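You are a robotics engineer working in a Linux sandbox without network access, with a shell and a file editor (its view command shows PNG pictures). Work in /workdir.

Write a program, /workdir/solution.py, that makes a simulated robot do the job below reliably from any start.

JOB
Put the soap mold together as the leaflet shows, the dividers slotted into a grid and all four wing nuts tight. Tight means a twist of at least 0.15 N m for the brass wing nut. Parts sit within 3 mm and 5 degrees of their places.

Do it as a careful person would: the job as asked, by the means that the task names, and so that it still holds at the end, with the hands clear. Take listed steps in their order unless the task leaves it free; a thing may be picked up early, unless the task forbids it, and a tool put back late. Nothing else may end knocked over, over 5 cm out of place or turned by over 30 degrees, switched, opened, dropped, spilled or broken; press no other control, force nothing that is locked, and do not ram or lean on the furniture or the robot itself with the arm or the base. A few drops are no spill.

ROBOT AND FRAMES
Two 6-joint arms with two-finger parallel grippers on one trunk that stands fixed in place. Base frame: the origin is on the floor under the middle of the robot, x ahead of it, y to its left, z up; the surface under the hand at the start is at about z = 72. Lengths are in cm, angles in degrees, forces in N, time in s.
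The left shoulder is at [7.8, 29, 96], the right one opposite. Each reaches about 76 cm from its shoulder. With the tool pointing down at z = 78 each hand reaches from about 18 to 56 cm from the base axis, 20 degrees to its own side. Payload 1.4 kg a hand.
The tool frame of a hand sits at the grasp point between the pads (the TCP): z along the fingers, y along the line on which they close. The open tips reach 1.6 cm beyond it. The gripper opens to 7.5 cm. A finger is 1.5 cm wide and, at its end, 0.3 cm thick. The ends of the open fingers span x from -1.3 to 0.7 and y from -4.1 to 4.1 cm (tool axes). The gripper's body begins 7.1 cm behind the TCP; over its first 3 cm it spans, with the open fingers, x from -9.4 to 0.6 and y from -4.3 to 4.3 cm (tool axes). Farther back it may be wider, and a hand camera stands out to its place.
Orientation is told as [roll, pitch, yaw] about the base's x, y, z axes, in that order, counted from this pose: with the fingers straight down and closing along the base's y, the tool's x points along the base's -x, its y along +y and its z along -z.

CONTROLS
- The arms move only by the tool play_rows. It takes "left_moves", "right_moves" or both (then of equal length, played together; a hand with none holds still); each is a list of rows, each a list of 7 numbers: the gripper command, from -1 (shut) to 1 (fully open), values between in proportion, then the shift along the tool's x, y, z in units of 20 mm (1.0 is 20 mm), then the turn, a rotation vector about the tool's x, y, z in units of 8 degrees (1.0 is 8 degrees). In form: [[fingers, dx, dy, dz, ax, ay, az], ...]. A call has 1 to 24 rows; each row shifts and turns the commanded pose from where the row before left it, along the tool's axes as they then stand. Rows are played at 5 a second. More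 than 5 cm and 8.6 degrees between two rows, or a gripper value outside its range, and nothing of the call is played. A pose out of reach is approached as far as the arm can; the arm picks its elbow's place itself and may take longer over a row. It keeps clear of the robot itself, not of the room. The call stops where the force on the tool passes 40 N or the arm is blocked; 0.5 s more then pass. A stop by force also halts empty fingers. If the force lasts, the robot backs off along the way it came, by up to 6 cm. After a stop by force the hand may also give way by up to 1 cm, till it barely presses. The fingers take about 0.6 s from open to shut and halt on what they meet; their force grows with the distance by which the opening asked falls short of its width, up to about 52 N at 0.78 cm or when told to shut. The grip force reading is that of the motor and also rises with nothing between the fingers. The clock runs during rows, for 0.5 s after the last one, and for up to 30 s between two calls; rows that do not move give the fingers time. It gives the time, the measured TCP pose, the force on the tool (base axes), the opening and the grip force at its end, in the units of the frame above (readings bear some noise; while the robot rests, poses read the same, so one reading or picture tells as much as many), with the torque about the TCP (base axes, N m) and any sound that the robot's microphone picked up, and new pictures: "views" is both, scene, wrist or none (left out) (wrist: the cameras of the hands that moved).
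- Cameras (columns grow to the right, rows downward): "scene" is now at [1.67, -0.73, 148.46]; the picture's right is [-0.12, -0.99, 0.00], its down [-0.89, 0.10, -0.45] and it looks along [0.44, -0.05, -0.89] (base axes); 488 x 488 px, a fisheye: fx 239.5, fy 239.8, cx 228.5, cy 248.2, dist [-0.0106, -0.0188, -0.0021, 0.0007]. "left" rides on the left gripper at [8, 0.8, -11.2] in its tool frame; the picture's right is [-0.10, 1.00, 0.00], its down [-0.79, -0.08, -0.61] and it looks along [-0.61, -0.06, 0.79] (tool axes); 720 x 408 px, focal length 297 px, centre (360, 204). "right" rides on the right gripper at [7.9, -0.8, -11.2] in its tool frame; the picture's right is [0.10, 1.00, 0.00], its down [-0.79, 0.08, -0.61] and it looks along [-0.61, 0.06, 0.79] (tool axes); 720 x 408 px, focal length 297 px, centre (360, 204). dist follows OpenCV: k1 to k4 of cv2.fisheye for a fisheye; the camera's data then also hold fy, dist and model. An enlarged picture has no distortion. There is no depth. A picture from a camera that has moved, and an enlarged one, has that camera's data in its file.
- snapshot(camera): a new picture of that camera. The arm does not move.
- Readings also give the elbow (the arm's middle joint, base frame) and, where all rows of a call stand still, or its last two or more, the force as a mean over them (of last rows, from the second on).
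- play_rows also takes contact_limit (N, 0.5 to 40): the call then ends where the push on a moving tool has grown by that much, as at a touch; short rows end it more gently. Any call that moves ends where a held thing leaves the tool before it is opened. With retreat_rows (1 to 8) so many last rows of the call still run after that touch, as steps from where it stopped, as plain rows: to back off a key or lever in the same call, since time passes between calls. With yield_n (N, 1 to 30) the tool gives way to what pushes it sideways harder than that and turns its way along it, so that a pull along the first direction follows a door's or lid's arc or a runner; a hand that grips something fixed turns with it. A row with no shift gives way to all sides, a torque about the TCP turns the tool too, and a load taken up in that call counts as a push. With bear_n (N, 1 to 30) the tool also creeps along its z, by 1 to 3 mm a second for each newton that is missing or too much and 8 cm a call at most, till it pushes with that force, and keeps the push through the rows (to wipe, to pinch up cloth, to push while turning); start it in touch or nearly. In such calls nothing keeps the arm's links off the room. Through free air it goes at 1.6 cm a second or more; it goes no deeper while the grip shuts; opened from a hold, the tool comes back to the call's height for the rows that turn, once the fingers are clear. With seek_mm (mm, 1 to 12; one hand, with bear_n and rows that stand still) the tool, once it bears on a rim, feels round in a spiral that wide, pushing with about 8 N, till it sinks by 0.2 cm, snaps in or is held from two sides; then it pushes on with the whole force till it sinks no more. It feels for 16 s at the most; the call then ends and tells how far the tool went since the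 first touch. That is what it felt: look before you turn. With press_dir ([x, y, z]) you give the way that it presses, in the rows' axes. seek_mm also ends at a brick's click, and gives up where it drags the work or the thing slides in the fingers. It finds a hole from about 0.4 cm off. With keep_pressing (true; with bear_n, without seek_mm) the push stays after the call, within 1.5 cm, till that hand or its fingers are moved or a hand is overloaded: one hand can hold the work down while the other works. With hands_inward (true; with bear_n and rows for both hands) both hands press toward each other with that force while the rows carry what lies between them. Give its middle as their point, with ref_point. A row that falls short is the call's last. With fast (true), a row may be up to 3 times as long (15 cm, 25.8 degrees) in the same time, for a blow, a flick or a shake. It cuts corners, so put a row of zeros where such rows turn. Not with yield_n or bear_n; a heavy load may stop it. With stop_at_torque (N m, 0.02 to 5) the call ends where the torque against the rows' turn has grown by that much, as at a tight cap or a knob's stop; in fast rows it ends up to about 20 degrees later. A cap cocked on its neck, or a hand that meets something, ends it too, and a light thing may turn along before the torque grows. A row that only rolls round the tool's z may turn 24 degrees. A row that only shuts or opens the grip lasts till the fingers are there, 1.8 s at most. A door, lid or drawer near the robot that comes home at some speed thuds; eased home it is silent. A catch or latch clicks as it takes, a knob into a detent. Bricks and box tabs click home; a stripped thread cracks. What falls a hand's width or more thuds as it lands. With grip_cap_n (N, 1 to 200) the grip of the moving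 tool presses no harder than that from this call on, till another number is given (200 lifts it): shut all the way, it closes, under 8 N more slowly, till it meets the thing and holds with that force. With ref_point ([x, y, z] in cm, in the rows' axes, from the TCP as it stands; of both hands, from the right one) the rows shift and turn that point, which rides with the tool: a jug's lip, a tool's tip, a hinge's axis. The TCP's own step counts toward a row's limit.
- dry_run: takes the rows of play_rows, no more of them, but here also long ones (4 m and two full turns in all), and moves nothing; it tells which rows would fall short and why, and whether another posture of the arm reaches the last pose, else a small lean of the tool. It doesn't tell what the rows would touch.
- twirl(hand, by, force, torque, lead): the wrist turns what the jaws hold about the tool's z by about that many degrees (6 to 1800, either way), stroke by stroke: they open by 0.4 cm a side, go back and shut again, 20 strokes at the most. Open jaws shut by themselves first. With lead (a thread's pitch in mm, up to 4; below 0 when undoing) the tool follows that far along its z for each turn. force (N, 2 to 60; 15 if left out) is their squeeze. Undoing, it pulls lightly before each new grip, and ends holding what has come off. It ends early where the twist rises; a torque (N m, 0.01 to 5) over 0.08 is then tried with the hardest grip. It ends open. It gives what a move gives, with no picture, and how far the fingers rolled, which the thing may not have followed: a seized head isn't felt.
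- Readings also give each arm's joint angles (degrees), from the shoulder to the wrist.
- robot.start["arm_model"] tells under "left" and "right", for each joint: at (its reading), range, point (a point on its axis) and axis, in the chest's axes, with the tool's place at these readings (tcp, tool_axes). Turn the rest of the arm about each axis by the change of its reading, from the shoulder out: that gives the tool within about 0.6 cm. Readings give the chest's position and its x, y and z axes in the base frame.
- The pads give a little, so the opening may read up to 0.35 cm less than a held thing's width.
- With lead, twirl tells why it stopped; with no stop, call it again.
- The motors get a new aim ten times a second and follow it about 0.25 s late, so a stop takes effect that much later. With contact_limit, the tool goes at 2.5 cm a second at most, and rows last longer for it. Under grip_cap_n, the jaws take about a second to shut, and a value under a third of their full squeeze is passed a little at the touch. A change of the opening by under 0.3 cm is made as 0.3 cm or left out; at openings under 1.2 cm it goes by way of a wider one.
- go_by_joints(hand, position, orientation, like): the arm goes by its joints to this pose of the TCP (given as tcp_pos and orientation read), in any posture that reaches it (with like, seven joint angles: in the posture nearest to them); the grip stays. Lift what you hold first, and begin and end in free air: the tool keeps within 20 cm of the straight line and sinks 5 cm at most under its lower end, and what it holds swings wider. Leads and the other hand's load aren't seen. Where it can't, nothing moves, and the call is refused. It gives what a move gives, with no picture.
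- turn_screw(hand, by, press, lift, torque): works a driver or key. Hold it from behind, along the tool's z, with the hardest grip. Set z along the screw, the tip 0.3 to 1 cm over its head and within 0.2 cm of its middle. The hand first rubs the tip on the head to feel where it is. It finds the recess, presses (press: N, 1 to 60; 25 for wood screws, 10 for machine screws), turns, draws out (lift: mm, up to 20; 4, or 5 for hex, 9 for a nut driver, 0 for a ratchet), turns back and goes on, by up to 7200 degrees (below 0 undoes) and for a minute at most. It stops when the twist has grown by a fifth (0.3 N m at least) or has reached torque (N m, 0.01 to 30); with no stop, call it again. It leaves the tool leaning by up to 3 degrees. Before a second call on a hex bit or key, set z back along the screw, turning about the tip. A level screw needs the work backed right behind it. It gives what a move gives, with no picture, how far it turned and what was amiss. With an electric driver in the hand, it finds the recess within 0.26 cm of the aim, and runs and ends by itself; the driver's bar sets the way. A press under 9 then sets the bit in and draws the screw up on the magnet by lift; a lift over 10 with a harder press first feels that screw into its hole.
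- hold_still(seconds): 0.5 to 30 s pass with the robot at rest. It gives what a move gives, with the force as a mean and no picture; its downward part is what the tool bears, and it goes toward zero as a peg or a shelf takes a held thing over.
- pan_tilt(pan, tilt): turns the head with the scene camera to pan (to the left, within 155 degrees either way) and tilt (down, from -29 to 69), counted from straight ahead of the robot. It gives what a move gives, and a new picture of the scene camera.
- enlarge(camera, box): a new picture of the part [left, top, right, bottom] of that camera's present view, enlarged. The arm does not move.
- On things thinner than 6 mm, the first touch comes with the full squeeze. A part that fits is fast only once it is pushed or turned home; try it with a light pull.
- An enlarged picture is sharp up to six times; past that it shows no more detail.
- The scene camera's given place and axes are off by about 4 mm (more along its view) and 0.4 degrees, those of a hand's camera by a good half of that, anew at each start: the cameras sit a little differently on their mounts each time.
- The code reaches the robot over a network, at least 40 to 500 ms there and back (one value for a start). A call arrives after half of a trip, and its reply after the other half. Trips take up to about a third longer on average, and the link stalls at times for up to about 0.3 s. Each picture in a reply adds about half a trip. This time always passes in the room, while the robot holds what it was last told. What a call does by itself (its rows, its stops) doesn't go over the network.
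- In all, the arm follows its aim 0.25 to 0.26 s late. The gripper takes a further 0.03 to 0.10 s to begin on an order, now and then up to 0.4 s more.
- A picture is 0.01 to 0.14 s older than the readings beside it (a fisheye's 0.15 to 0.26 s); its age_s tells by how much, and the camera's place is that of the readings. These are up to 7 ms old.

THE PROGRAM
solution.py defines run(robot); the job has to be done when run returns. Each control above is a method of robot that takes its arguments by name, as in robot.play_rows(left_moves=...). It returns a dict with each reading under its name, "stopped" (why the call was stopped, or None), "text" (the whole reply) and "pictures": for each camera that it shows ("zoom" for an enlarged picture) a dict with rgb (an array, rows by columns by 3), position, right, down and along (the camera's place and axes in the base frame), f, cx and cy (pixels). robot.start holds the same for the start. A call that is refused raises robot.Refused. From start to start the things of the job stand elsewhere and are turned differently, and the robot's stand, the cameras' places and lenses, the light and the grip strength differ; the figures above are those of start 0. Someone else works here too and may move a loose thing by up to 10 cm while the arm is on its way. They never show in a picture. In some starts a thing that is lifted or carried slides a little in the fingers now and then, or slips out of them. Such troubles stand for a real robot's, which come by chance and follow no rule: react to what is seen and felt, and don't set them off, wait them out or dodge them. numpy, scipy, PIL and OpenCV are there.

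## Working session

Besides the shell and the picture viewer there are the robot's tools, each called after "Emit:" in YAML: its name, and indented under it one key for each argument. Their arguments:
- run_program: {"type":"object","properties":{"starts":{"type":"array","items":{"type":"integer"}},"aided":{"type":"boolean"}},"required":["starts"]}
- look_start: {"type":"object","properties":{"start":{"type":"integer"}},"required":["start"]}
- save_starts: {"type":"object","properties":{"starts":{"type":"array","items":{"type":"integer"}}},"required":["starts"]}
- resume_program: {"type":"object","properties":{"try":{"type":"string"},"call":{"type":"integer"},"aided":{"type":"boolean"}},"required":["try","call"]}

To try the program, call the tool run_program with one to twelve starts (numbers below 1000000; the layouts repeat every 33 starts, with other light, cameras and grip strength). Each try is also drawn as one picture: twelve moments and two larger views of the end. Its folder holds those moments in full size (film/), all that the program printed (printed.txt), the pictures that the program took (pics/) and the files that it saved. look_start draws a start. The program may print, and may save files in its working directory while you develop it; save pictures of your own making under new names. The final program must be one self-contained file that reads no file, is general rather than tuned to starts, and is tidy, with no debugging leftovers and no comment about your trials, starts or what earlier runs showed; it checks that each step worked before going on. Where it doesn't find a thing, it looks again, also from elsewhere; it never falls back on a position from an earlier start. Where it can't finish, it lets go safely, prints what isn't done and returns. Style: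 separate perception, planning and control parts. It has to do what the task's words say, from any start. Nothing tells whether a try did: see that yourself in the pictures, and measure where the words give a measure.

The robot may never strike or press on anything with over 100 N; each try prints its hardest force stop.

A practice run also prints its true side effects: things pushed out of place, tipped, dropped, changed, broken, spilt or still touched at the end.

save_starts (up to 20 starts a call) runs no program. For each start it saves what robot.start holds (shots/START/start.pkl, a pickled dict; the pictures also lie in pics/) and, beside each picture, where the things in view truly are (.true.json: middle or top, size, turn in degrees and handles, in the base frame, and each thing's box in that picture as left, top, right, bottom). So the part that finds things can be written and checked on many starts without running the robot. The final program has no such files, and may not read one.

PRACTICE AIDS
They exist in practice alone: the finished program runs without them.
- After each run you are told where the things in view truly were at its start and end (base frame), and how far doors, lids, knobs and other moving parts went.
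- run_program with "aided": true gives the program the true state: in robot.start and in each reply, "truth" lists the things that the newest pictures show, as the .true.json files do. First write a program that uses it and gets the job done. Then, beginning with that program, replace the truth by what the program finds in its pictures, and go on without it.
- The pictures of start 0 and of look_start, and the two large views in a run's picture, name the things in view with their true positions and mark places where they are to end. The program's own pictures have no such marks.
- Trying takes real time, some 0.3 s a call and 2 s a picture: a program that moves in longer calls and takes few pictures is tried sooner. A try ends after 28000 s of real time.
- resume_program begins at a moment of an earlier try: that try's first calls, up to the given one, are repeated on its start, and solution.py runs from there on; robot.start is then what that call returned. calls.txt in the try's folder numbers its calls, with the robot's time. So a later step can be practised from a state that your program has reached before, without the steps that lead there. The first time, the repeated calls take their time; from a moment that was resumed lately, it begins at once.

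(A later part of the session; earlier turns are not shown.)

```bash
cd /workdir; cat dev/src/c_vision2.py dev/src/d_arm.py
```

```text
# ======================================================================================
# Perception: finding things on the table
# ======================================================================================

def ramp(values, start, end):
    return np.clip((values - start) / (end - start), 0, 1)


def likeness(looks, material):
    """From 0 to 1, how much pixels look like a material."""
    light, red, blue = np.moveaxis(looks, -1, 0)
    warm, leafy = red - blue, -(red + blue) / 2
    if material == TABLE:
        return ramp(warm, -0.05, -0.2) * ramp(leafy, 0.2, 0.12)
    if material == GREEN:
        return ramp(leafy, 0.1, 0.2) * ramp(red, -0.02, -0.15)
    if material == DARK:
        return ramp(red, 0.0, 0.15) * ramp(light, 4.3, 4.0) * ramp(blue, -0.45, -0.3)
    if material in (WHITE, SHEET):
        return ramp(np.abs(warm - 0.1), 0.45, 0.3) * ramp(light, 4.1, 4.6) * ramp(leafy, 0.2, 0.1)
    if material == PINE:
        return ramp(warm, 0.3, 0.5) * ramp(light, 3.6, 4.2)
    return ramp(warm, 0.2, 0.5)


def rest_pose(kind, rotation):
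    """The pose of a thing turned so, on the table over the origin."""
    corners = np.vstack([solid.corners for solid in SHAPES[kind].solids]) @ rotation.T
    return frame((0, 0, TABLE_Z - corners[:, 2].min()), rotation)


def footprint(body):
    """The convex outline of a body seen from straight above."""
    return cv2.convexHull(apply(body.pose, body.shape.corners)[:, :2].astype(np.float32))[:, 0]


def overlap(a, b):
    """The area that two bodies' footprints share."""
    return cv2.intersectConvexConvex(footprint(a), footprint(b))[0]


class TableMap:
    """Views from one place, laid onto the table's plane."""

    CELL = 0.2
    ORIGIN, SIZE = np.array([8.0, -80.0]), np.array([480, 780])

    def __init__(self, views):
        self.views, self.eye = views, views[0].eye
        spots = self.ORIGIN + self.CELL * np.moveaxis(np.indices(self.SIZE), 0, -1)
        spots = np.dstack([spots, np.full(self.SIZE, TABLE_Z)])
        self.looks, best = np.zeros((*self.SIZE, 3), np.float32), np.zeros(self.SIZE)
        for view in views:
            pixels, depth = view.project(spots)
            inset = np.minimum(pixels, view.size - 1 - pixels).min(2) * (depth > 1)
            better = inset > best
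            self.looks[better], best[better] = view.sample(view.looks, pixels)[better], inset[better]
        self.unknown = best <= 0
        blue = cv2.morphologyEx((likeness(self.looks, TABLE) > 0.7).astype(np.uint8), cv2.MORPH_OPEN,
                                np.ones((9, 9), np.uint8))
        count, labels, stats, _ = cv2.connectedComponentsWithStats(blue)
        large = np.isin(labels, 1 + np.nonzero(stats[1:, 4] > 0.1 * stats[1:, 4].max(initial=0))[0])
        self.table = np.zeros(self.SIZE, np.uint8)
        if large.any():
            cv2.fillConvexPoly(self.table, cv2.convexHull(np.argwhere(large)[:, ::-1]), 1)

    def cells(self, points):
        """Where points appear in the map, as rows and columns."""
        drop = np.maximum(self.eye[2] - points[..., 2:], 1.0)
        spots = self.eye[:2] + (points[..., :2] - self.eye[:2]) * (self.eye[2] - TABLE_Z) / drop
        return (spots - self.ORIGIN) / self.CELL

    def bears(self, body):
        """Whether all of a body stands on the part of the table that is seen."""
        cells = np.clip(np.rint((footprint(body) - self.ORIGIN) / self.CELL).astype(int), 0, self.SIZE - 1)
        return bool(cv2.dilate(self.table, np.ones((9, 9), np.uint8))[tuple(cells.T)].all())

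    def covered(self, bodies):
        mask = np.zeros(self.SIZE, np.uint8)
        for body in bodies:
            for solid in body.shape.solids:
                cells = np.rint(self.cells(apply(body.pose, solid.corners))).astype(np.int32)
                cv2.fillConvexPoly(mask, cv2.convexHull(cells[:, ::-1].copy()), 1)
        return cv2.dilate(mask, np.ones((3, 3), np.uint8)) > 0

    def _probes(self, pieces, centre):
        """Cells just inside and just outside the outlines of convex pieces, counted from a centre."""
        inside, outside = [], []
        for corners in pieces:
            outline = cv2.convexHull((self.cells(corners) - self.cells(centre)).astype(np.float32))[:, 0]
            for a, b in zip(outline, np.roll(outline, 1, 0)):
                count = int(min(length(b - a) / 6 + 0.7, 14 / len(pieces) + 2))
                spots = a + (b - a) * ((np.arange(count) + 0.5) / max(count, 1))[:, None]
                normal = unit(b - a)[::-1] * (1, -1)
                normal *= np.sign(normal @ (a - outline.mean(0)))
                inside.append(spots - 1.5 * normal)
                outside.append(spots + 2.5 * normal)
        return (np.rint(np.vstack(spots)).astype(int) for spots in (inside, outside))

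    def candidates(self, pieces, material, known, yaws, count, spacing=0.4):
        """The likeliest shifts and turns, as poses, of convex pieces of one material."""
        field = likeness(self.looks, material)
        hidden = self.covered(known) | self.unknown
        middle = np.vstack(pieces).mean(0)
        spots = self.ORIGIN + spacing * np.argwhere(np.ones((self.SIZE * self.CELL / spacing).astype(int)))
        spots = spots[self.table[tuple(((spots - self.ORIGIN) / self.CELL + 0.5).astype(int).T)] > 0]
        cells = np.rint(self.cells(np.column_stack([spots, np.full(len(spots), middle[2])]))).astype(int)
        cells = np.clip(cells, 0, self.SIZE - 1)
        near = cv2.dilate(field * ~hidden, np.ones((4 * len(pieces) ** 2 - 3,) * 2, np.uint8))
        keep = near[tuple(cells.T)] > 0.6
        spots, cells = spots[keep], cells[keep]
        field[hidden] = 0.3
        found = []
        blocks = np.floor(spots / (0.15 * (self.eye[2] - TABLE_Z)))
        for block in np.unique(blocks, axis=0):
            some = (blocks == block).all(1)
            centre = np.r_[spots[some].mean(0), middle[2]]
            for yaw in yaws:
                pose = flat(*centre, yaw) @ frame(-middle)
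                inside, outside = (
                    field[tuple(np.moveaxis(np.clip(cells[some, None] + probes, 0, self.SIZE - 1), 2, 0))].mean(1)
                    for probes in self._probes([apply(pose, piece) for piece in pieces], centre))
                worth = inside - 0.8 * outside
                found += [(worth[i], *spots[some][i], yaw) for i in np.argsort(-worth)[:2]]
        picked = []
        for worth, x, y, yaw in sorted(found, reverse=True):
            if worth > 0.2 and len(picked) < count and all(np.hypot(x - a, y - b) > 2.5 for a, b, _ in picked):
                picked.append((x, y, yaw))
        return [flat(x, y, middle[2], yaw) @ frame(-middle) for x, y, yaw in picked]

    def blobs(self, material, known, least, most):
        """The middles of unexplained patches of a material, with areas between least and most."""
        mask = (likeness(self.looks, material) > 0.5) & ~self.covered(known) & ~self.unknown
        mask = cv2.morphologyEx(mask.astype(np.uint8), cv2.MORPH_CLOSE, np.ones((3, 3), np.uint8))
        mask = cv2.morphologyEx(mask, cv2.MORPH_OPEN, np.ones((2, 2), np.uint8))
        _, _, stats, middles = cv2.connectedComponentsWithStats(mask)
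        return [self.ORIGIN + self.CELL * middle[::-1] for stat, middle in zip(stats[1:], middles[1:])
                if least < stat[4] * self.CELL ** 2 < most and self.table[tuple(middle[::-1].astype(int))]]


def best_fit(views, groups, scenery, shift, degrees, gap=4.0):
    """Fits alternative groups of bodies on the table; gives them with their qualities, best first."""
    rated = [(fit(views, group, [sliding(group, shift, degrees)], scenery, gap=gap).quality(), group)
             for group in groups]
    return sorted(rated, key=lambda pair: -pair[0])


def standing_candidates(table, kind, known):
    """Walls or bars that may stand on the table, each with the quality of its fit."""
    home = rest_pose(kind, np.eye(3))
    poses = table.candidates([apply(home, SHAPES[kind].corners)], DARK if kind == "bar" else PINE, known,
                             np.arange(0, 180, 4) * DEG, 6)
    rated = best_fit(table.views, [[Body(kind, pose @ home)] for pose in poses], known, 0.4, 2.5)
    return [(quality, body) for quality, (body,) in rated if table.bears(body)]


def find_base(table, known):
    sheet = SHAPES["base"].solids[1].corners + Z * TABLE_Z
    poses = table.candidates([sheet], SHEET, known, np.arange(-90, 90, 4) * DEG, 3, spacing=0.6)
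    rated = best_fit(table.views, [[Body("base", pose @ frame(Z * TABLE_Z))] for pose in poses], known, 0.5, 2.5)
    return rated[0][1] if rated and rated[0][0] > LEAST_QUALITY else []


def find_leaflet(table, known):
    foot = np.array([(x, y, TABLE_Z + z) for x, z in ((0, 0), (2.5, 4.7)) for y in both(21.0)])
    poses = table.candidates([foot], SHEET, known, np.arange(-45, 45, 3) * DEG, 4, spacing=0.6)
    rated = best_fit(table.views, [[Body("leaflet", pose @ frame(Z * TABLE_Z))] for pose in poses], known, 1.0, 2)
    return rated[0][1] if rated and rated[0][0] > LEAST_QUALITY else []


def find_rack(table, kind, known):
    """A full rack, followed by its dividers."""
    colour, material, count = ("green", GREEN, 4) if kind == "green rack" else ("white", WHITE, 2)
    homes = [frame((0, (i - (count - 1) / 2) * RACK_PITCH, TABLE_Z + RACK_FLOOR + DIVIDER_HEIGHT / 2))
             for i in range(count)]
    upper = SHAPES[colour + " divider"].corners.clip((-99, -99, -0.5), 99)
    poses = table.candidates([apply(home, upper) for home in homes], material, known,
                             np.arange(-90, 90, 4) * DEG, 3)
    groups = [[Body(kind, pose @ frame(Z * TABLE_Z))]
              + [Body(colour + " divider", pose @ home) for home in homes] for pose in poses]
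    rated = best_fit(table.views, groups, known, 0.4, 2.5)
    return rated[0][1] if rated and rated[0][0] > LEAST_QUALITY else []


NUT_LYING, NUT_NOSED = turn(X * 90 * DEG), turn(X * 121 * DEG)      # on its side, and tipped onto its wings


def lies(body):
    """Whether a body is a nut that does not stand on its foot."""
    return body.kind == "nut" and body.pose[2, 2] < 0.5


def level_pose(body):
    """A body's pose; for a nut on its side, with its wings rolled level."""
    if not lies(body) or body.pose[2, 2] < -0.3:
        return body.pose
    return frame(body.position, turn(Z * np.arctan2(body.pose[0, 2], -body.pose[1, 2])) @ NUT_LYING)


def resting_freedoms(group, shift, degrees):
    """How things on the table may be off; a nut on its side may also have rolled."""
    first = group[0]
    freedoms = [sliding(group, shift, degrees)]
    if lies(first) and first.pose[2, 2] > -0.3:
        freedoms.append(Freedom(group, first.position, spread_of(0, (0, 0, 12), first.pose[:3, :3])))
    return freedoms


def identify_nut(views, spot, scenery, shift):
    """The nut that fits best with its middle near a spot, lying or standing, and the fit's quality."""
    rated = []
    for rest, span in ((NUT_LYING, 360), (NUT_NOSED, 360), (np.eye(3), 180)):
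        for yaw in np.arange(0, span, 36) * DEG:
            pose = rest_pose("nut", turn(Z * yaw) @ rest)
            nut = Body("nut", shifted(pose, np.r_[spot - 0.85 * pose[:2, 2], 0]))
            rated.append((fit(views, [nut], resting_freedoms([nut], shift, 14), scenery, gap=2.0).quality(), nut))
    return max(rated, key=lambda pair: pair[0])


def brass_near(views, point, scenery):
    """The middle of the unexplained brass that a hand's views show round a point on the table."""
    spot = point[:2]
    for view, radius in ((views[0], 4.0), (views[0], 2.4)):
        grid = np.array(list(itertools.product(np.arange(-radius, radius, 0.15), repeat=2)))
        spots = spot + grid[np.linalg.norm(grid, axis=1) < radius]
        pixels = view.project(np.column_stack([spots, np.full(len(spots), TABLE_Z + 0.75)]))[0]
        weights = likeness(view.sample(view.looks, pixels[:, None])[:, 0], BRASS) * view.inside(pixels) \
            * (view.cast(pixels, scenery + view.blockers)[1] < 0)
        if weights.sum() > 15:
            spot = weights @ spots / weights.sum()
    return spot


def nut_candidates(table, known):
    spots = table.blobs(BRASS, known, 0.8, 9)
    return [identify_nut(table.views, spot + (table.eye[:2] - spot) * 0.75 / (table.eye[2] - TABLE_Z), known, 0.25)
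            for spot in spots]


def find_parts(table, kind, known, count, bias=lambda body: 0):
    """Up to count loose parts of a kind, among what the known things leave unexplained."""
    rated = nut_candidates(table, known) if kind == "nut" else standing_candidates(table, kind, known)
    found = []
    for quality, body in sorted(rated, key=lambda pair: -pair[0] - bias(pair[1])):
        if min(quality, quality + bias(body)) > LEAST_QUALITY and len(found) < count \
                and all(overlap(body, other) < 2 for other in known + found):
            found.append(body)
    if kind.endswith("wall"):
        for wall in found:
            face_grooves(table.views, wall, known + found, 0.0)
    return found


def find_moved(views, group, scenery):
    """Searches the ground round a group of bodies for where it has gone; tells whether it was found."""
    before, pivot = [body.pose for body in group], group[0].position
    targets = [body for body in group if body.kind not in ROUGH_KINDS] or group
    rated = []
    for x, y, yaw in itertools.product(np.arange(-10, 11, 4.0), np.arange(-10, 11, 4.0), np.array([0, -18, 18]) * DEG):
        if np.hypot(x, y) < 12:
            set_poses(group, [twisted(pose, np.r_[x, y, 0, Z * yaw], pivot) for pose in before])
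            match = fit(views, targets, [sliding(group, 1.3, 6)], scenery, searches=2, gap=14.0)
            rated.append((match.quality() * min(match.expected() / 30, 1), [body.pose for body in group]))
    quality, poses = max(rated, key=lambda pair: pair[0])
    set_poses(group, poses if quality > 0.35 else before)
    return quality > 0.35


def find_lengthwise(views, group, body, scenery):
    """Slides a group along one of its bodies, if the ends show that it lies elsewhere; tells whether they do."""
    before, along = [member.pose for member in group], body.pose[:3, :3]
    targets = [member for member in group if member.kind not in ROUGH_KINDS]
    rated = []
    for shift in np.arange(-10, 10.1, 1.25):
        set_poses(group, [shifted(pose, along[:, 0] * shift) for pose in before])
        freedom = Freedom(group, body.position, spread_of((0.4, 0.03, 0), (0, 0, 0.2), along))
        match = fit(views, targets, [freedom], scenery, gap=5.0)
        rated.append((match.quality() + 0.04 * (shift == 0), shift, [member.pose for member in group]))
    _, shift, poses = max(rated, key=lambda option: option[0])
    set_poses(group, poses if shift else before)
    return shift != 0


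def groove_evidence(views, wall, scenery):
    """How much more the notches of a wall's grooves show on the believed side of its top than on the other."""
    x, y = (STUD_Y, 0.85) if wall.kind == "long wall" else (WHITE_PLACES[1], 0.44)
    others, evidence = [body for body in scenery if body is not wall], 0.0
    for view, end in itertools.product(views, both(x)):
        rows = [[(end + along, side, WALL_HEIGHT / 2) for along in (-1.3, -0.2, 0, 0.2, 1.3)] for side in both(y)]
        pixels, depth = view.project(apply(wall.pose, rows))
        nearest = view.cast(pixels.reshape(-1, 2), others + view.blockers + view.veils)[0]
        if view.inside(pixels, 2).all() and (nearest > depth.ravel() - 0.3).all():
            looks = view.sample(view.looks, pixels)
            notches = np.linalg.norm(looks[:, 1:4] - looks[:, ::4].mean(1, keepdims=True), axis=2).max(1)
            evidence += notches[0] - notches[1]
    return evidence


def face_grooves(views, wall, scenery, least=0.25):
    """Turns a wall round if its grooves show on the other side; tells whether they do."""
    evidence = groove_evidence(views, wall, scenery)
    if "report" in globals(): report("  grooves", round(evidence, 2))   # DEV
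    if evidence < -least:
        wall.pose = wall.pose @ flat(0, 0, 0, np.pi)
    return evidence < -least


LEAST_QUALITY = 0.25
ROUGH_KINDS = ("leaflet", "white rack", "green rack")     # their models are too rough to measure by


def rigid_groups(things):
    """Each rack with the dividers in it, and every other thing alone."""
    racks = [body for body in things if body.kind.endswith("rack")]
    groups = [[rack] + [b for b in things if b.kind.endswith("divider") and overlap(rack, b) > 2]
              for rack in racks]
    return groups + [[body] for body in things if not any(body in group for group in groups)]


KIT = {"base": 1, "leaflet": 1, "green rack": 1, "white rack": 1, "long wall": 2, "short wall": 2, "bar": 2, "nut": 4}


def lacking(things):
    """How many things of each kind are still to be found."""
    return collections.Counter(KIT) - collections.Counter(body.kind for body in things)


def survey(views, known=()):
    """The things of the kit, other than those known, that views from one place show on the table."""
    table, things = TableMap(views), list(known)
    for kind, count in lacking(known).items():
        if kind == "base":
            things += find_base(table, things)
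        elif kind == "leaflet":
            things += find_leaflet(table, things)
        elif kind.endswith("rack"):
            things += find_rack(table, kind, things)
        else:
            things += find_parts(table, kind, things, count)
    return things[len(known):]


def qualities(views, things):
    """For each thing that the views should show well enough to tell, how well they bear it out."""
    targets = [body for body in things if body.kind not in ROUGH_KINDS]
    match = fit(views, targets, [Freedom([view], view.eye, spread_of(0.02, 0.02)) for view in views], things,
                searches=0, gap=4.0)
    return {body: match.quality(body) for body in targets if match.expected(body) > (8 if body.kind == "nut" else 25)}


# ======================================================================================
# The arm's kinematics
# ======================================================================================

HANDS = {"left": 1, "right": -1}
SHOULDER = np.array([6.0, 30.0, 96.0])
SHOULDER_LINK, UPPER_ARM, FOREARM = X * 2.0, Z * 26.4, np.array([24.5, 0, 6.0])
WRIST_LINK, HAND_LINK = Z * -7.4, np.array([-4.4, 0, -16.63])
LINKS = (SHOULDER_LINK, UPPER_ARM, FOREARM, WRIST_LINK, 0 * Z, HAND_LINK)
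JOINT_AXES = (Z, Y, Y, Y, X, Z)
JOINT_LOW = np.array([-140, -88, -88, -178, -88, -118]) * DEG
JOINT_HIGH = np.array([140, 118, 85, -2, 88, 118]) * DEG
STIFFNESS = np.array([8000, 8000, 8000, 2500, 1000, 1000])      # of the joints, in N cm per radian
TRUNK = (17.2, 45.0, 87.0)                                      # the hands must stay beyond one of these
WRIST_BAR = (14.5, 45.0, 86.0)                                  # a box that the wrists must keep away from
HAND_OUTLINE = np.array([(x, y * side, z) for side in both(1) for x, y, z in [
    (0, 4.1, 1.6), (0.2, 6.0, -3.5), (-9.9, 5.4, -4.7), (-8.8, 4.8, -10.3), (9.1, 1.3, -11.0), (9.6, 1.5, -13.0)]])


def joints_from_reading(degrees, side):
    """Joint angles as used here: the same senses for both arms, all zero with the tool down."""
    a = np.array(degrees, float)
    return np.array([-side * a[0], a[1], a[3] - 90, a[4] - 90, side * (a[5] - 90), side * a[6]]) * DEG


def joints_as_reading(joints, side):
    q = joints / DEG
    return [-side * q[0], q[1], 0.0, q[2] + 90, q[3] + 90, side * q[4] + 90, side * q[5]]


class Chain:
    """An arm at some joint angles: each joint's place and axis, and the tool's pose."""

    def __init__(self, joints, side):
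        place, rotation = SHOULDER * (1, side, 1), np.eye(3)
        self.places, self.axes = np.zeros((6, 3)), np.zeros((6, 3))
        for i, (angle, axis, link) in enumerate(zip(joints, JOINT_AXES, LINKS)):
            self.places[i], self.axes[i] = place, rotation @ axis
            rotation = rotation @ turn(axis * angle)
            place = place + rotation @ link
        self.tool = frame(place, rotation @ TOOL_DOWN)

    def give(self, direction):
        """How far the tool gives way along a direction, in cm for each newton."""
        return float(((direction @ self.rates()[:3]) ** 2 / STIFFNESS).sum())

    def bend(self, force):
        """By how much the joints are to be led beyond where they stand, for the tool to push with a force."""
        return force @ self.rates()[:3] / STIFFNESS

    def rates(self, point=None):
        """The twist at a point (the TCP if none is given) for each joint's turn, as columns."""
        point = self.tool[:3, 3] if point is None else point
        return np.hstack([np.cross(self.axes, point - self.places), self.axes]).T


def solve_joints(tools, side):
    """The elbow-up joint angles for one tool pose or many; NaN where the arm is too short."""
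    rotation = tools[..., :3, :3] @ TOOL_DOWN
    wrist = tools[..., :3, 3] - rotation @ HAND_LINK - SHOULDER * (1, side, 1)
    heading = np.arctan2(wrist[..., 1], wrist[..., 0])
    c, s = np.cos(heading)[..., None], np.sin(heading)[..., None]
    ahead = c * rotation[..., 0, :] + s * rotation[..., 1, :]
    aside = c * rotation[..., 1, :] - s * rotation[..., 0, :]
    pitch = np.arctan2(ahead[..., 2], rotation[..., 2, 2])
    out = np.hypot(wrist[..., 0], wrist[..., 1]) - WRIST_LINK[2] * np.sin(pitch) - SHOULDER_LINK[0]
    up = wrist[..., 2] - WRIST_LINK[2] * np.cos(pitch)
    upper, fore, span = UPPER_ARM[2], length(FOREARM), np.hypot(out, up)
    with np.errstate(invalid="ignore"):
        shoulder = np.arctan2(out, up) - np.arccos((upper ** 2 + span ** 2 - fore ** 2) / (2 * upper * span))
        elbow = np.arccos((span ** 2 - upper ** 2 - fore ** 2) / (2 * upper * fore)) \
            - np.arctan2(FOREARM[0], FOREARM[2])
    return np.stack([heading, shoulder, elbow, pitch - shoulder - elbow,
                     -np.arcsin(np.clip(aside[..., 2], -1, 1)), np.arctan2(aside[..., 0], aside[..., 1])], -1)


def read_tools(joints, side):
    """The tool's poses as the robot reads them, for many sets of joint angles."""
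    poses = np.tile(frame(SHOULDER * (1, side, 1)), (len(joints), 1, 1))
    for angles, axis, link in zip(joints.T, JOINT_AXES, LINKS):
        poses[:, :3, :3] = poses[:, :3, :3] @ Rotation.from_rotvec(np.outer(angles, axis)).as_matrix()
        poses[:, :3, 3] += poses[:, :3, :3] @ link
    return poses @ frame(rotation=TOOL_DOWN)


def body_margin(joints, side):
    """How far the hand stays from where the robot keeps it off its trunk and off its own shoulder."""
    tools = read_tools(joints, side)
    x, y, z = np.moveaxis(carried(tools, HAND_OUTLINE), 2, 0)
    trunk = np.max([x - TRUNK[0], np.abs(y) - TRUNK[1], z - TRUNK[2]], 0)
    shoulder = np.hypot(x - SHOULDER[0], y - side * SHOULDER[1]) - 7.5
    roll = carried(tools, np.array([HAND_LINK * (1, 0, 1)]))[:, 0]
    heading, pitch = joints[:, 0], joints[:, 1:4].sum(1)
    up = np.column_stack([np.cos(heading) * np.sin(pitch), np.sin(heading) * np.sin(pitch), np.cos(pitch)])
    wrist = [np.linalg.norm(np.clip(np.abs(place) - WRIST_BAR, 0, None), axis=1) - radius
             for place, radius in ((roll, 6.0), (roll - WRIST_LINK[2] * up, 7.0))]
    return np.min([trunk.min(1), shoulder.min(1), *wrist], 0)


def joint_margin(joints):
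    """How far the joints are from their nearest limit; negative if out of reach."""
    margins = np.minimum(joints - JOINT_LOW, JOINT_HIGH - joints)
    margins[..., 2] = np.minimum(margins[..., 2], joints[..., 2] + 62 * DEG)
    return np.nan_to_num(margins, nan=-1.0).min(-1)


def read_joints(reply, hand):
    """The joint angles that agree best with all of a reply's rounded readings."""
    side = HANDS[hand]
    coarse = joints_from_reading(reply[hand + "_joint angles"], side)
    chain = Chain(coarse, side)
    tool = frame(reply[hand + "_tcp_pos"], tool_rotation(reply[hand + "_orientation"]))
    weights = np.r_[[1 / 0.012] * 3, [1 / (0.1 * DEG)] * 3]
    rates = np.vstack([chain.rates() * weights[:, None], np.eye(6) / (0.1 * DEG),
                       chain.rates(chain.places[2])[:3] * (np.arange(6) < 2) / 0.012])
    misses = np.r_[twist_between(chain.tool, tool) * weights, np.zeros(6),
                   (reply[hand + "_elbow"] - chain.places[2]) / 0.012]
    return coarse + np.linalg.lstsq(rates, misses, rcond=None)[0]


class ArmModel:
    """Where the tool truly is at given joint angles.

    The errors are the joints' offsets, a twist of the shoulder and a twist of the hand.
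    """

    SPREAD = np.r_[np.array([1, 1.2, 1.5, 3, 3, 4]) * DEG, [1.5] * 3, [0.8 * DEG] * 3, [0.4] * 3, [0.4 * DEG] * 3]
    NOISE = np.r_[[0.08] * 3, [0.2 * DEG] * 3]

    def __init__(self, side, errors=np.zeros(18)):
        self.side, self.offsets = side, errors[:6]
        self.shoulder = twisted(np.eye(4), errors[6:12], SHOULDER * (1, side, 1))
        self.hand = twisted(np.eye(4), errors[12:], np.zeros(3))

    def tool(self, joints):
        return self.shoulder @ Chain(joints + self.offsets, self.side).tool @ self.hand

    def joints_for(self, tools):
        return solve_joints(inverse(self.shoulder) @ tools @ inverse(self.hand), self.side) - self.offsets

    @classmethod
    def learnt(cls, side, sightings):
        """The model that fits pairs of joint angles and true tool poses."""
        def misses(sigmas):
            model = cls(side, sigmas * cls.SPREAD)
            raw = np.concatenate([twist_between(model.tool(q), tool) / cls.NOISE for q, tool in sightings])
            return np.r_[3 * np.sign(raw) * np.sqrt(2 * np.hypot(1, raw / 3) - 2), sigmas]
        return cls(side, least_squares(misses, np.zeros(18), diff_step=1e-4).x * cls.SPREAD)
```

```bash
cd /workdir; sed -n 1,330p dev/src/e_plan.py
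```

```text
# ======================================================================================
# Planning: room for the gripper, grasps, ways through the air and the order of moves
# ======================================================================================

FULL_OPENING = 7.5
GRIP_POINT = np.array([-0.25, 0.0, 0.6])                    # the middle of a pad, in tool axes
PAD = np.array([(0.7, 0, 1.55), (-0.52, 0, 1.55), (-2.52, 0, -1.14), (0.7, 0, -1.14)])

Handling = collections.namedtuple("Handling", "thickness depth places lever level")

# How each part is held: its thickness, how deep the fingertips go, the places along it, the distance from its
# middle up to which it is steady enough to be fitted, and the height over its seat at which it meets the mold.
HANDLING = {
    "long wall": Handling(2.2, 2.6, (0, 2, 4, 6.5, 9), 4.5, 7.25),
    "short wall": Handling(1.4, 2.6, (0, 1.5, 3, 4.5, 6.2), 3.5, 5.0),
    "white divider": Handling(0.4, 2.0, (0, 4.2, 8.5), 5.0, 5.0),
    "green divider": Handling(0.4, 2.0, (0, 0.5, 4.7), 5.5, 4.4),
    "bar": Handling(2.0, 0.92, (0, 2, 4, 6.5, 8.5), 4.5, 2.25),
    "nut": Handling(HUB, 0.0, (0,), 1.0, 1.05),
}
PINCH = 0.45                   # how deep the fingertips go on the hub of a nut that lies
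NUT_TOPPLE = 33 * DEG          # a nut that is set down leaning this much falls onto its foot
SPINS = np.array([flat(0, 0, 0, yaw) for yaw in np.arange(0, 360, 4) * DEG])


def seats_of(kind):
    """For each seat of a kind of part, the poses in the base's axes that fill it."""
    floor = PLATE[2]
    either = lambda x, y, z, yaw: [flat(x, y, z, yaw), flat(x, y, z, yaw + np.pi)]
    if kind == "long wall":
        return [[flat(s * (STUD_X - HOLE_SIDE), 0, floor + WALL_HEIGHT / 2, -s * np.pi / 2)] for s in both(1)]
    if kind == "short wall":
        return [[flat(0, s * STUD_Y, floor + WALL_HEIGHT / 2, (1 - s) * np.pi / 2)] for s in both(1)]
    if kind == "white divider":
        return [either(x, 0, floor + DIVIDER_HEIGHT / 2, np.pi / 2) for x in WHITE_PLACES]
    if kind == "green divider":
        return [either(0, y, floor + DIVIDER_HEIGHT / 2, 0) for y in GREEN_PLACES]
    if kind == "bar":
        return [either(0, y, floor + WALL_HEIGHT + BAR_HEIGHT / 2, 0) for y in both(STUD_Y)]
    return [list(moved(SPINS[::3], (x, y, NUT_SEAT))) for x, y in itertools.product(both(STUD_X), both(STUD_Y))]


# ---- room ----

def hand_points():
    """Points on gripper, camera and wrist: place, side of the finger, room wanted from things and from the table."""
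    rows = []
    heights, backs, thicks = np.array(FINGER_SECTIONS)[::-1].T
    for z, side in itertools.product(np.linspace(1.55, -6.3, 10), both(1)):
        back, thick, up = np.interp(z, heights, backs), np.interp(z, heights, thicks), 1.55 - z
        rows += [(x, side * y, z, side, 0.15 + 0.06 * up, 0.07 * up - 0.1)
                 for x in np.linspace(back, 0.7, int((0.7 - back) / 1.2) + 2) for y in (0, thick)]
    rows += [(x, y, -7.1, 0, 0.7, 0.6) for x in np.linspace(-9.4, 0.7, 8) for y in np.linspace(-4.3, 4.3, 6)]
    rows += [(x, y, -10.1, 0, 0.9, 0.6) for x in np.linspace(-9.4, 0.7, 5) for y in both(4.3)]
    rows += [(x, y, z, 0, 0.7, 0.5) for x in (6.3, 8, 9.6) for y in (-2.2, 0, 2.2) for z in (-13.5, -11.7, -9.9)]
    rows += [(x, 0, -11.5, 0, 1.5, 0.6) for x in (2, 4)]
    rows += [(-4.4 + 3.3 * np.cos(a), 3.3 * np.sin(a), z, 0, 1.7, 0.6)
             for a in np.arange(6) * np.pi / 3 for z in (-13, -17, -21, -25)]
    rows = np.array(rows)
    return rows[:, :3], rows[:, 3], rows[:, 4], rows[:, 5]


def box_points(shape, spacing):
    """Points spread over the faces of a shape's bounds."""
    ticks = [np.linspace(a, b, int((b - a) / spacing) + 2) for a, b in zip(shape.low, shape.high)]
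    points = np.array(list(itertools.product(*ticks)))
    return points[(np.isclose(points, shape.low) | np.isclose(points, shape.high)).any(1)]


def moved(poses, shift):
    poses = np.array(poses, float)
    poses[..., :3, 3] += shift
    return poses


class Terrain:
    """The heights of the things on the table, grown sideways by several margins."""

    CELL = 0.25
    ORIGIN, SIZE = np.array([5.0, -80.0]), np.array([400, 640])
    MARGINS = np.array([0.0, 0.25, 0.5, 1.0, 1.75, 3.0], np.float32)
    HAND, SIDES, WANTED, OVER_TABLE = hand_points()

    def __init__(self, bodies):
        heights = np.zeros(self.SIZE, np.float32)
        for body in bodies:
            for solid in body.shape.solids:
                self._raise(heights, body.pose, solid)
        disks = [cv2.getStructuringElement(cv2.MORPH_ELLIPSE, (2 * int(m / self.CELL) + 1,) * 2)
                 for m in self.MARGINS]
        self.grown = np.stack([cv2.dilate(heights, disk) for disk in disks], -1).reshape(-1, len(disks))

    def _raise(self, heights, pose, solid):
        corners = apply(pose, solid.corners)
        mask = np.zeros(self.SIZE, np.uint8)
        outline = np.rint((corners[:, :2] - self.ORIGIN) / self.CELL).astype(np.int32)
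        cv2.fillConvexPoly(mask, cv2.convexHull(outline[:, ::-1].copy()), 1)
        low = outline.min(0).clip(0)
        cells = np.argwhere(mask[low[0]:outline[:, 0].max() + 1, low[1]:outline[:, 1].max() + 1]) + low
        planes = solid.planes @ inverse(pose)
        planes = planes[planes[:, 2] > 0.2]
        tops = -((self.ORIGIN + self.CELL * cells) @ planes[:, :2].T + planes[:, 3]) / planes[:, 2]
        tops = np.minimum(tops.min(1), corners[:, 2].max())
        heights[tuple(cells.T)] = np.maximum(heights[tuple(cells.T)], tops)

    def clearance(self, points):
        """About how far points are from the nearest thing, up to the widest margin."""
        cells = np.clip(((points[..., :2] - self.ORIGIN) / self.CELL + 0.5).astype(np.intp), 0, self.SIZE - 1)
        above = points[..., 2:].astype(np.float32) - self.grown[cells[..., 0] * self.SIZE[1] + cells[..., 1]]
        return np.minimum(above, self.MARGINS).max(-1)

    def room(self, tools, opening):
        """The room to spare round the hand at many tool poses; negative where it would hit something."""
        local = self.HAND + np.outer(self.SIDES * opening / 2, Y)
        rooms = []
        for first in range(0, len(tools), 500):
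            points = carried(tools[first:first + 500], local)
            free = points[..., 2] > TABLE_Z + self.OVER_TABLE
            rooms.append(np.where(free, self.clearance(points) - self.WANTED, -1.0).min(1))
        return np.concatenate(rooms) if rooms else np.zeros(0)


def shortage(have, plenty):
    """A cost that is nil where there is plenty, one where there is just enough and infinite below that."""
    return np.where(have >= 0, np.clip(1 - have / plenty, 0, 1) ** 2, np.inf)


def reach_cost(arm, tools, rises=(0,), leeway=0.0):
    """How awkward it is for an arm to hold tool poses and to go straight up from them."""
    joints = np.array([arm.model.joints_for(moved(tools, Z * rise)) for rise in rises])
    cost = shortage(joint_margin(joints).min(0) - (2 - 5 * leeway) * DEG, 14 * DEG)
    near = np.isfinite(cost) & (tools[..., 0, 3] < 46)
    if near.any():
        cost[near] += shortage(np.min([body_margin(level[near], arm.side) for level in joints], 0) - 0.5 + leeway, 2.0)
    return cost


def stretch_cost(arm, tools):
    """An arm that is nearly straight makes its small moves less surely."""
    elbow = np.nan_to_num(arm.model.joints_for(tools)[..., 2])
    return np.clip((-elbow - 15 * DEG) / (33 * DEG), 0, 2) ** 2


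def pose_cost(arm, terrain, tools, opening, rises, leeway=0.0):
    """The reach's cost together with that of too little room; a leeway gives up some of the margins."""
    cost = reach_cost(arm, tools, rises, leeway)
    possible = np.isfinite(cost)
    cost[possible] += shortage(terrain.room(tools[possible], opening) + leeway, 1.0)
    return cost


# ---- grasps: tool poses in a part's axes ----

def panel_grasps(kind):
    """Grasps on the faces of a part that stands on edge."""
    handling, grasps = HANDLING[kind], []
    places = sorted({side * place for place in handling.places for side in both(1)})
    tilts = sorted({side * tilt for tilt in (0, 10, 20, 30, 38, 45, 52) for side in both(1)})
    for place, tilt, flip in itertools.product(places, np.array(tilts) * DEG, both(1)):
        axes = tool_axes((np.sin(tilt), 0, -np.cos(tilt)), flip * Y)
        height = SHAPES[kind].high[2] - handling.depth - (PAD @ axes.T)[:, 2].min()
        grasps.append(frame((place - (axes @ GRIP_POINT)[0], 0, height), axes))
    return np.array(grasps)


def pad_point(axes, up, rise):
    """The middle of a pad at some rise over its lowest corner, from the TCP, for tool axes and an up direction."""
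    pad = PAD @ axes.T
    over = pad @ up - (pad @ up).min() - rise
    return np.mean([a + (b - a) * u / (u - v) for a, b, u, v in zip(pad, np.roll(pad, 1, 0), over, np.roll(over, 1))
                    if u * v < 0], 0)


def nut_grasps():
    """Grasps across the hub of a nut that stands, and on the hub's ends for one that lies with its y axis up."""
    grasps = []
    for tilt, flip in itertools.product(np.array([0, 15, -15, 30, -30]) * DEG, both(1)):
        axes = tool_axes((np.sin(tilt), 0, -np.cos(tilt)), flip * Y)
        grasps.append(frame(Z * (0.6 - 0.3 * abs(tilt)) - pad_point(axes, Z, 0.3), axes))
    for tilt, flip in itertools.product(np.array([0, 15, -15, 28, -28, 38, -38, 47, -47]) * DEG, both(1)):
        axes = tool_axes((np.sin(tilt), -np.cos(tilt), 0), flip * Z)
        depth = PINCH + 0.25 * abs(tilt)
        grasps.append(frame((0, HUB / 2 - depth / 3, HUB_HEIGHT / 2) - pad_point(axes, Y, depth * 2 / 3), axes))
    return np.array(grasps)


def pinches(kind, grasp):
    """Whether a grasp holds a nut by the ends of its hub."""
    return kind == "nut" and abs(grasp[2, 1]) > 0.7


def grip_width(kind, grasp):
    return HUB_HEIGHT if pinches(kind, grasp) else HANDLING[kind].thickness


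GRASPS = {kind: nut_grasps() if kind == "nut" else panel_grasps(kind) for kind in HANDLING}
HUB_GRASP = GRASPS["nut"][3]          # it leans so that the wrist stays over the nut as the hand turns


def grasp_cost(kind, grasps, fitting):
    """How unsteady grasps are, for carrying a part or for fitting it."""
    tilt = np.arccos(np.clip(-grasps[..., 2, 2], -1, 1))
    if kind == "nut":
        slant = np.arcsin(np.abs(grasps[..., 0, 2]))
        return np.where((tilt < 23 * DEG) | (not fitting), 0.6 * (slant / (45 * DEG)) ** 2, np.inf)
    lever = np.abs(carried(grasps, GRIP_POINT[None])[..., 0, 0]) / HANDLING[kind].lever
    if fitting:
        return np.where((lever < 1.1) & (tilt < 40 * DEG), 0.6 * lever ** 2 + 0.6 * (tilt / (35 * DEG)) ** 2, np.inf)
    return 0.15 * lever ** 2 + 0.3 * (tilt / (45 * DEG)) ** 2


def resting_tools(kind, rests, grasps):
    """The tool poses for setting a part down at each rest with each grasp."""
    tools = rests[:, None] @ grasps
    if kind == "nut":
        leans = NUT_TOPPLE * (np.abs(grasps[:, 2, 1]) > 0.7)
        topple = np.array([frame(Z * HUB / 2 * np.sin(lean), turn(unit(np.cross(Z, grasp[:3, 2])) * lean))
                           for lean, grasp in zip(leans, grasps)])
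        standing = rests[:, 2, 2] > 0.9
        tools[standing] = rests[standing, None] @ topple @ grasps
    return tools


def jaws_round(body, tool):
    """Where a body reaches from and to across the jaws, within what the fingers sweep on their way in."""
    if body.kind == "nut":
        points = np.vstack([solid.corners for solid in body.shape.solids])
    else:
        points = box_points(body.shape, 0.35)
    x, y, z = apply(inverse(tool) @ body.pose, points).T
    swept = (z < 1.9) & (x < 1.1) & (x > np.interp(z, *np.array(FINGER_SECTIONS)[::-1].T[:2]) - 0.4)
    if body.kind == "nut":
        swept[:] = True
    if not swept.any() or z[swept].min() < -5.5:
        return -np.inf, np.inf
    return y[swept].min(), y[swept].max()


class Pick:
    """One way to take a body. A skewed pick comes in askew, so that the jaws turn the body as they shut."""

    BACK = 3.5

    def __init__(self, arm, body, grasp, skew):
        self.arm, self.body, self.grasp, self.skew, self.opening = arm, body, grasp, skew, None

    @property
    def skewed(self):
        return length(self.skew) > 12 * DEG

    @property
    def tool(self):
        tool = level_pose(self.body) @ self.grasp
        tool = twisted(tool, np.r_[0, 0, 0, self.skew], apply(tool, GRIP_POINT))
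        if self.skew.any():
            span = np.clip(jaws_round(self.body, tool), -9, 9)
            tool = tool @ frame(Y * span.mean())
        return tool

    def before(self, tool):
        """The pose from which the hand comes in."""
        return shifted(tool, self.BACK * unit(Z * 0.5 - tool[:3, 2]))

    def cost(self, terrain):
        """The cost of too little room, with the opening that keeps it lowest."""
        tool = self.tool
        width = np.ptp(jaws_round(self.body, tool)) if self.skew.any() else grip_width(self.body.kind, self.grasp)
        way = np.array([blend(tool, self.before(tool), share) for share in (0, 0.3, 0.6, 1)])
        options = [(float(shortage(terrain.room(way, width + 2 * play).min(), 1.0)) + (1.0 - play), width + 2 * play)
                   for play in (1.0, 0.7, 0.45) if width + 2 * play <= FULL_OPENING]
        cost, self.opening = min(options, default=(np.inf, None))
        if self.skewed and np.isfinite(cost):
            turning = [twisted(self.body.pose, np.r_[0, 0, 0, self.skew * share], apply(tool, GRIP_POINT))
                       for share in (0.3, 0.6, 1)]
            swept = carried(np.array(turning), box_points(self.body.shape, 0.8))
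            cost += 4 * np.clip(0.5 - terrain.clearance(swept).min(), 0, 1)
        return cost + float(reach_cost(self.arm, way).max())


def skews_for(body):
    """Turns by which a pick may be askew, with their costs."""
    yaws = (0, 15, 30, 45, 60, 75, 90) if body.kind == "nut" else (0, 10, 20, 30, 40, 48)
    rolls = {"short wall": (0, 10, 20, 30, 40, 48), "long wall": (0, 10), "bar": (0, 10)}.get(body.kind, (0,))
    if body.kind.endswith("divider"):
        yaws = (0,)
    signed = lambda values: sorted({side * value for value in values for side in both(1)})
    pairs = [(yaw, roll) for yaw in signed(yaws) for roll in signed(rolls)
             if roll == 0 or np.hypot(yaw, roll) < 55]
    skews = np.array([turn_of(turn(Z * yaw * DEG) @ turn(body.pose[:3, 0] * roll * DEG)) for yaw, roll in pairs])
    return skews, np.array([3.0 * any(pair) + (pair[0] / 30) ** 2 + (pair[1] / 25) ** 2 for pair in pairs])


class Route:
    """The cheapest moves that bring a body to one of its goals, if need be by setting it down and taking it anew."""

    SET_DOWN = 1.5
    SPARE = 1.4          # how much wider than the part the fingers are when they let go
    AREA = ((24, 60), (-46, 46))

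    def __init__(self, arms, body, goals, terrain, later=None, keep_free=()):
        """If the terrain will have changed when the body is taken again, later is how it will be."""
        self.arms, self.body, self.kind, self.goals = arms, body, body.kind, np.array(goals)
        self.terrain, self.later, self.keep_free = terrain, later or terrain, keep_free
        self.grasps = GRASPS[self.kind]
        self.opening = HANDLING[self.kind].thickness + self.SPARE
        self.finish = np.array([self._fitting(arm, self.grasps).min(0, initial=np.inf) for arm in arms])
        self.rests = None

    def _fitting(self, arm, grasps, leeway=0.0):
        """For each goal and grasp, the cost of fitting the part."""
        cost = np.tile(grasp_cost(self.kind, grasps, True), (len(self.goals), 1))
        if self.kind == "nut":
            cost += turning_cost(arm, self.goals[:, None], grasps, leeway)
        steady = np.isfinite(cost)
        tools = (self.goals[:, None] @ grasps)[steady]
        level = HANDLING[self.kind].level
        cost[steady] += pose_cost(arm, self.later, tools, self.opening - 0.4, (0, level + 1), leeway) \
            + stretch_cost(arm, moved(tools, Z * level))
        return cost

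    def _free_rests(self):
        """Poses on the table at which the body has room all round."""
        ways = [np.eye(3), NUT_LYING] if self.kind == "nut" else [np.eye(3)]
        homes = np.array([rest_pose(self.kind, turn(Z * yaw * DEG) @ way) for way in ways for yaw in range(0, 360, 20)])
        spots = np.array([(x, y, 0) for x in np.arange(*self.AREA[0], 3.0) for y in np.arange(*self.AREA[1], 3.0)])
        rests = moved(np.broadcast_to(homes, (len(spots), *homes.shape)), spots[:, None])
        points = carried(rests, box_points(self.body.shape, 3.0))
        points[..., 2] = TABLE_Z
        room = np.min([terrain.clearance(points) for terrain in (self.terrain, self.later)], 0).min(-1)
        free = (room > 1.5) & (points[..., 0].min(-1) > 18) & (np.abs(points[..., 1] + 4).max(-1) < 55)
```

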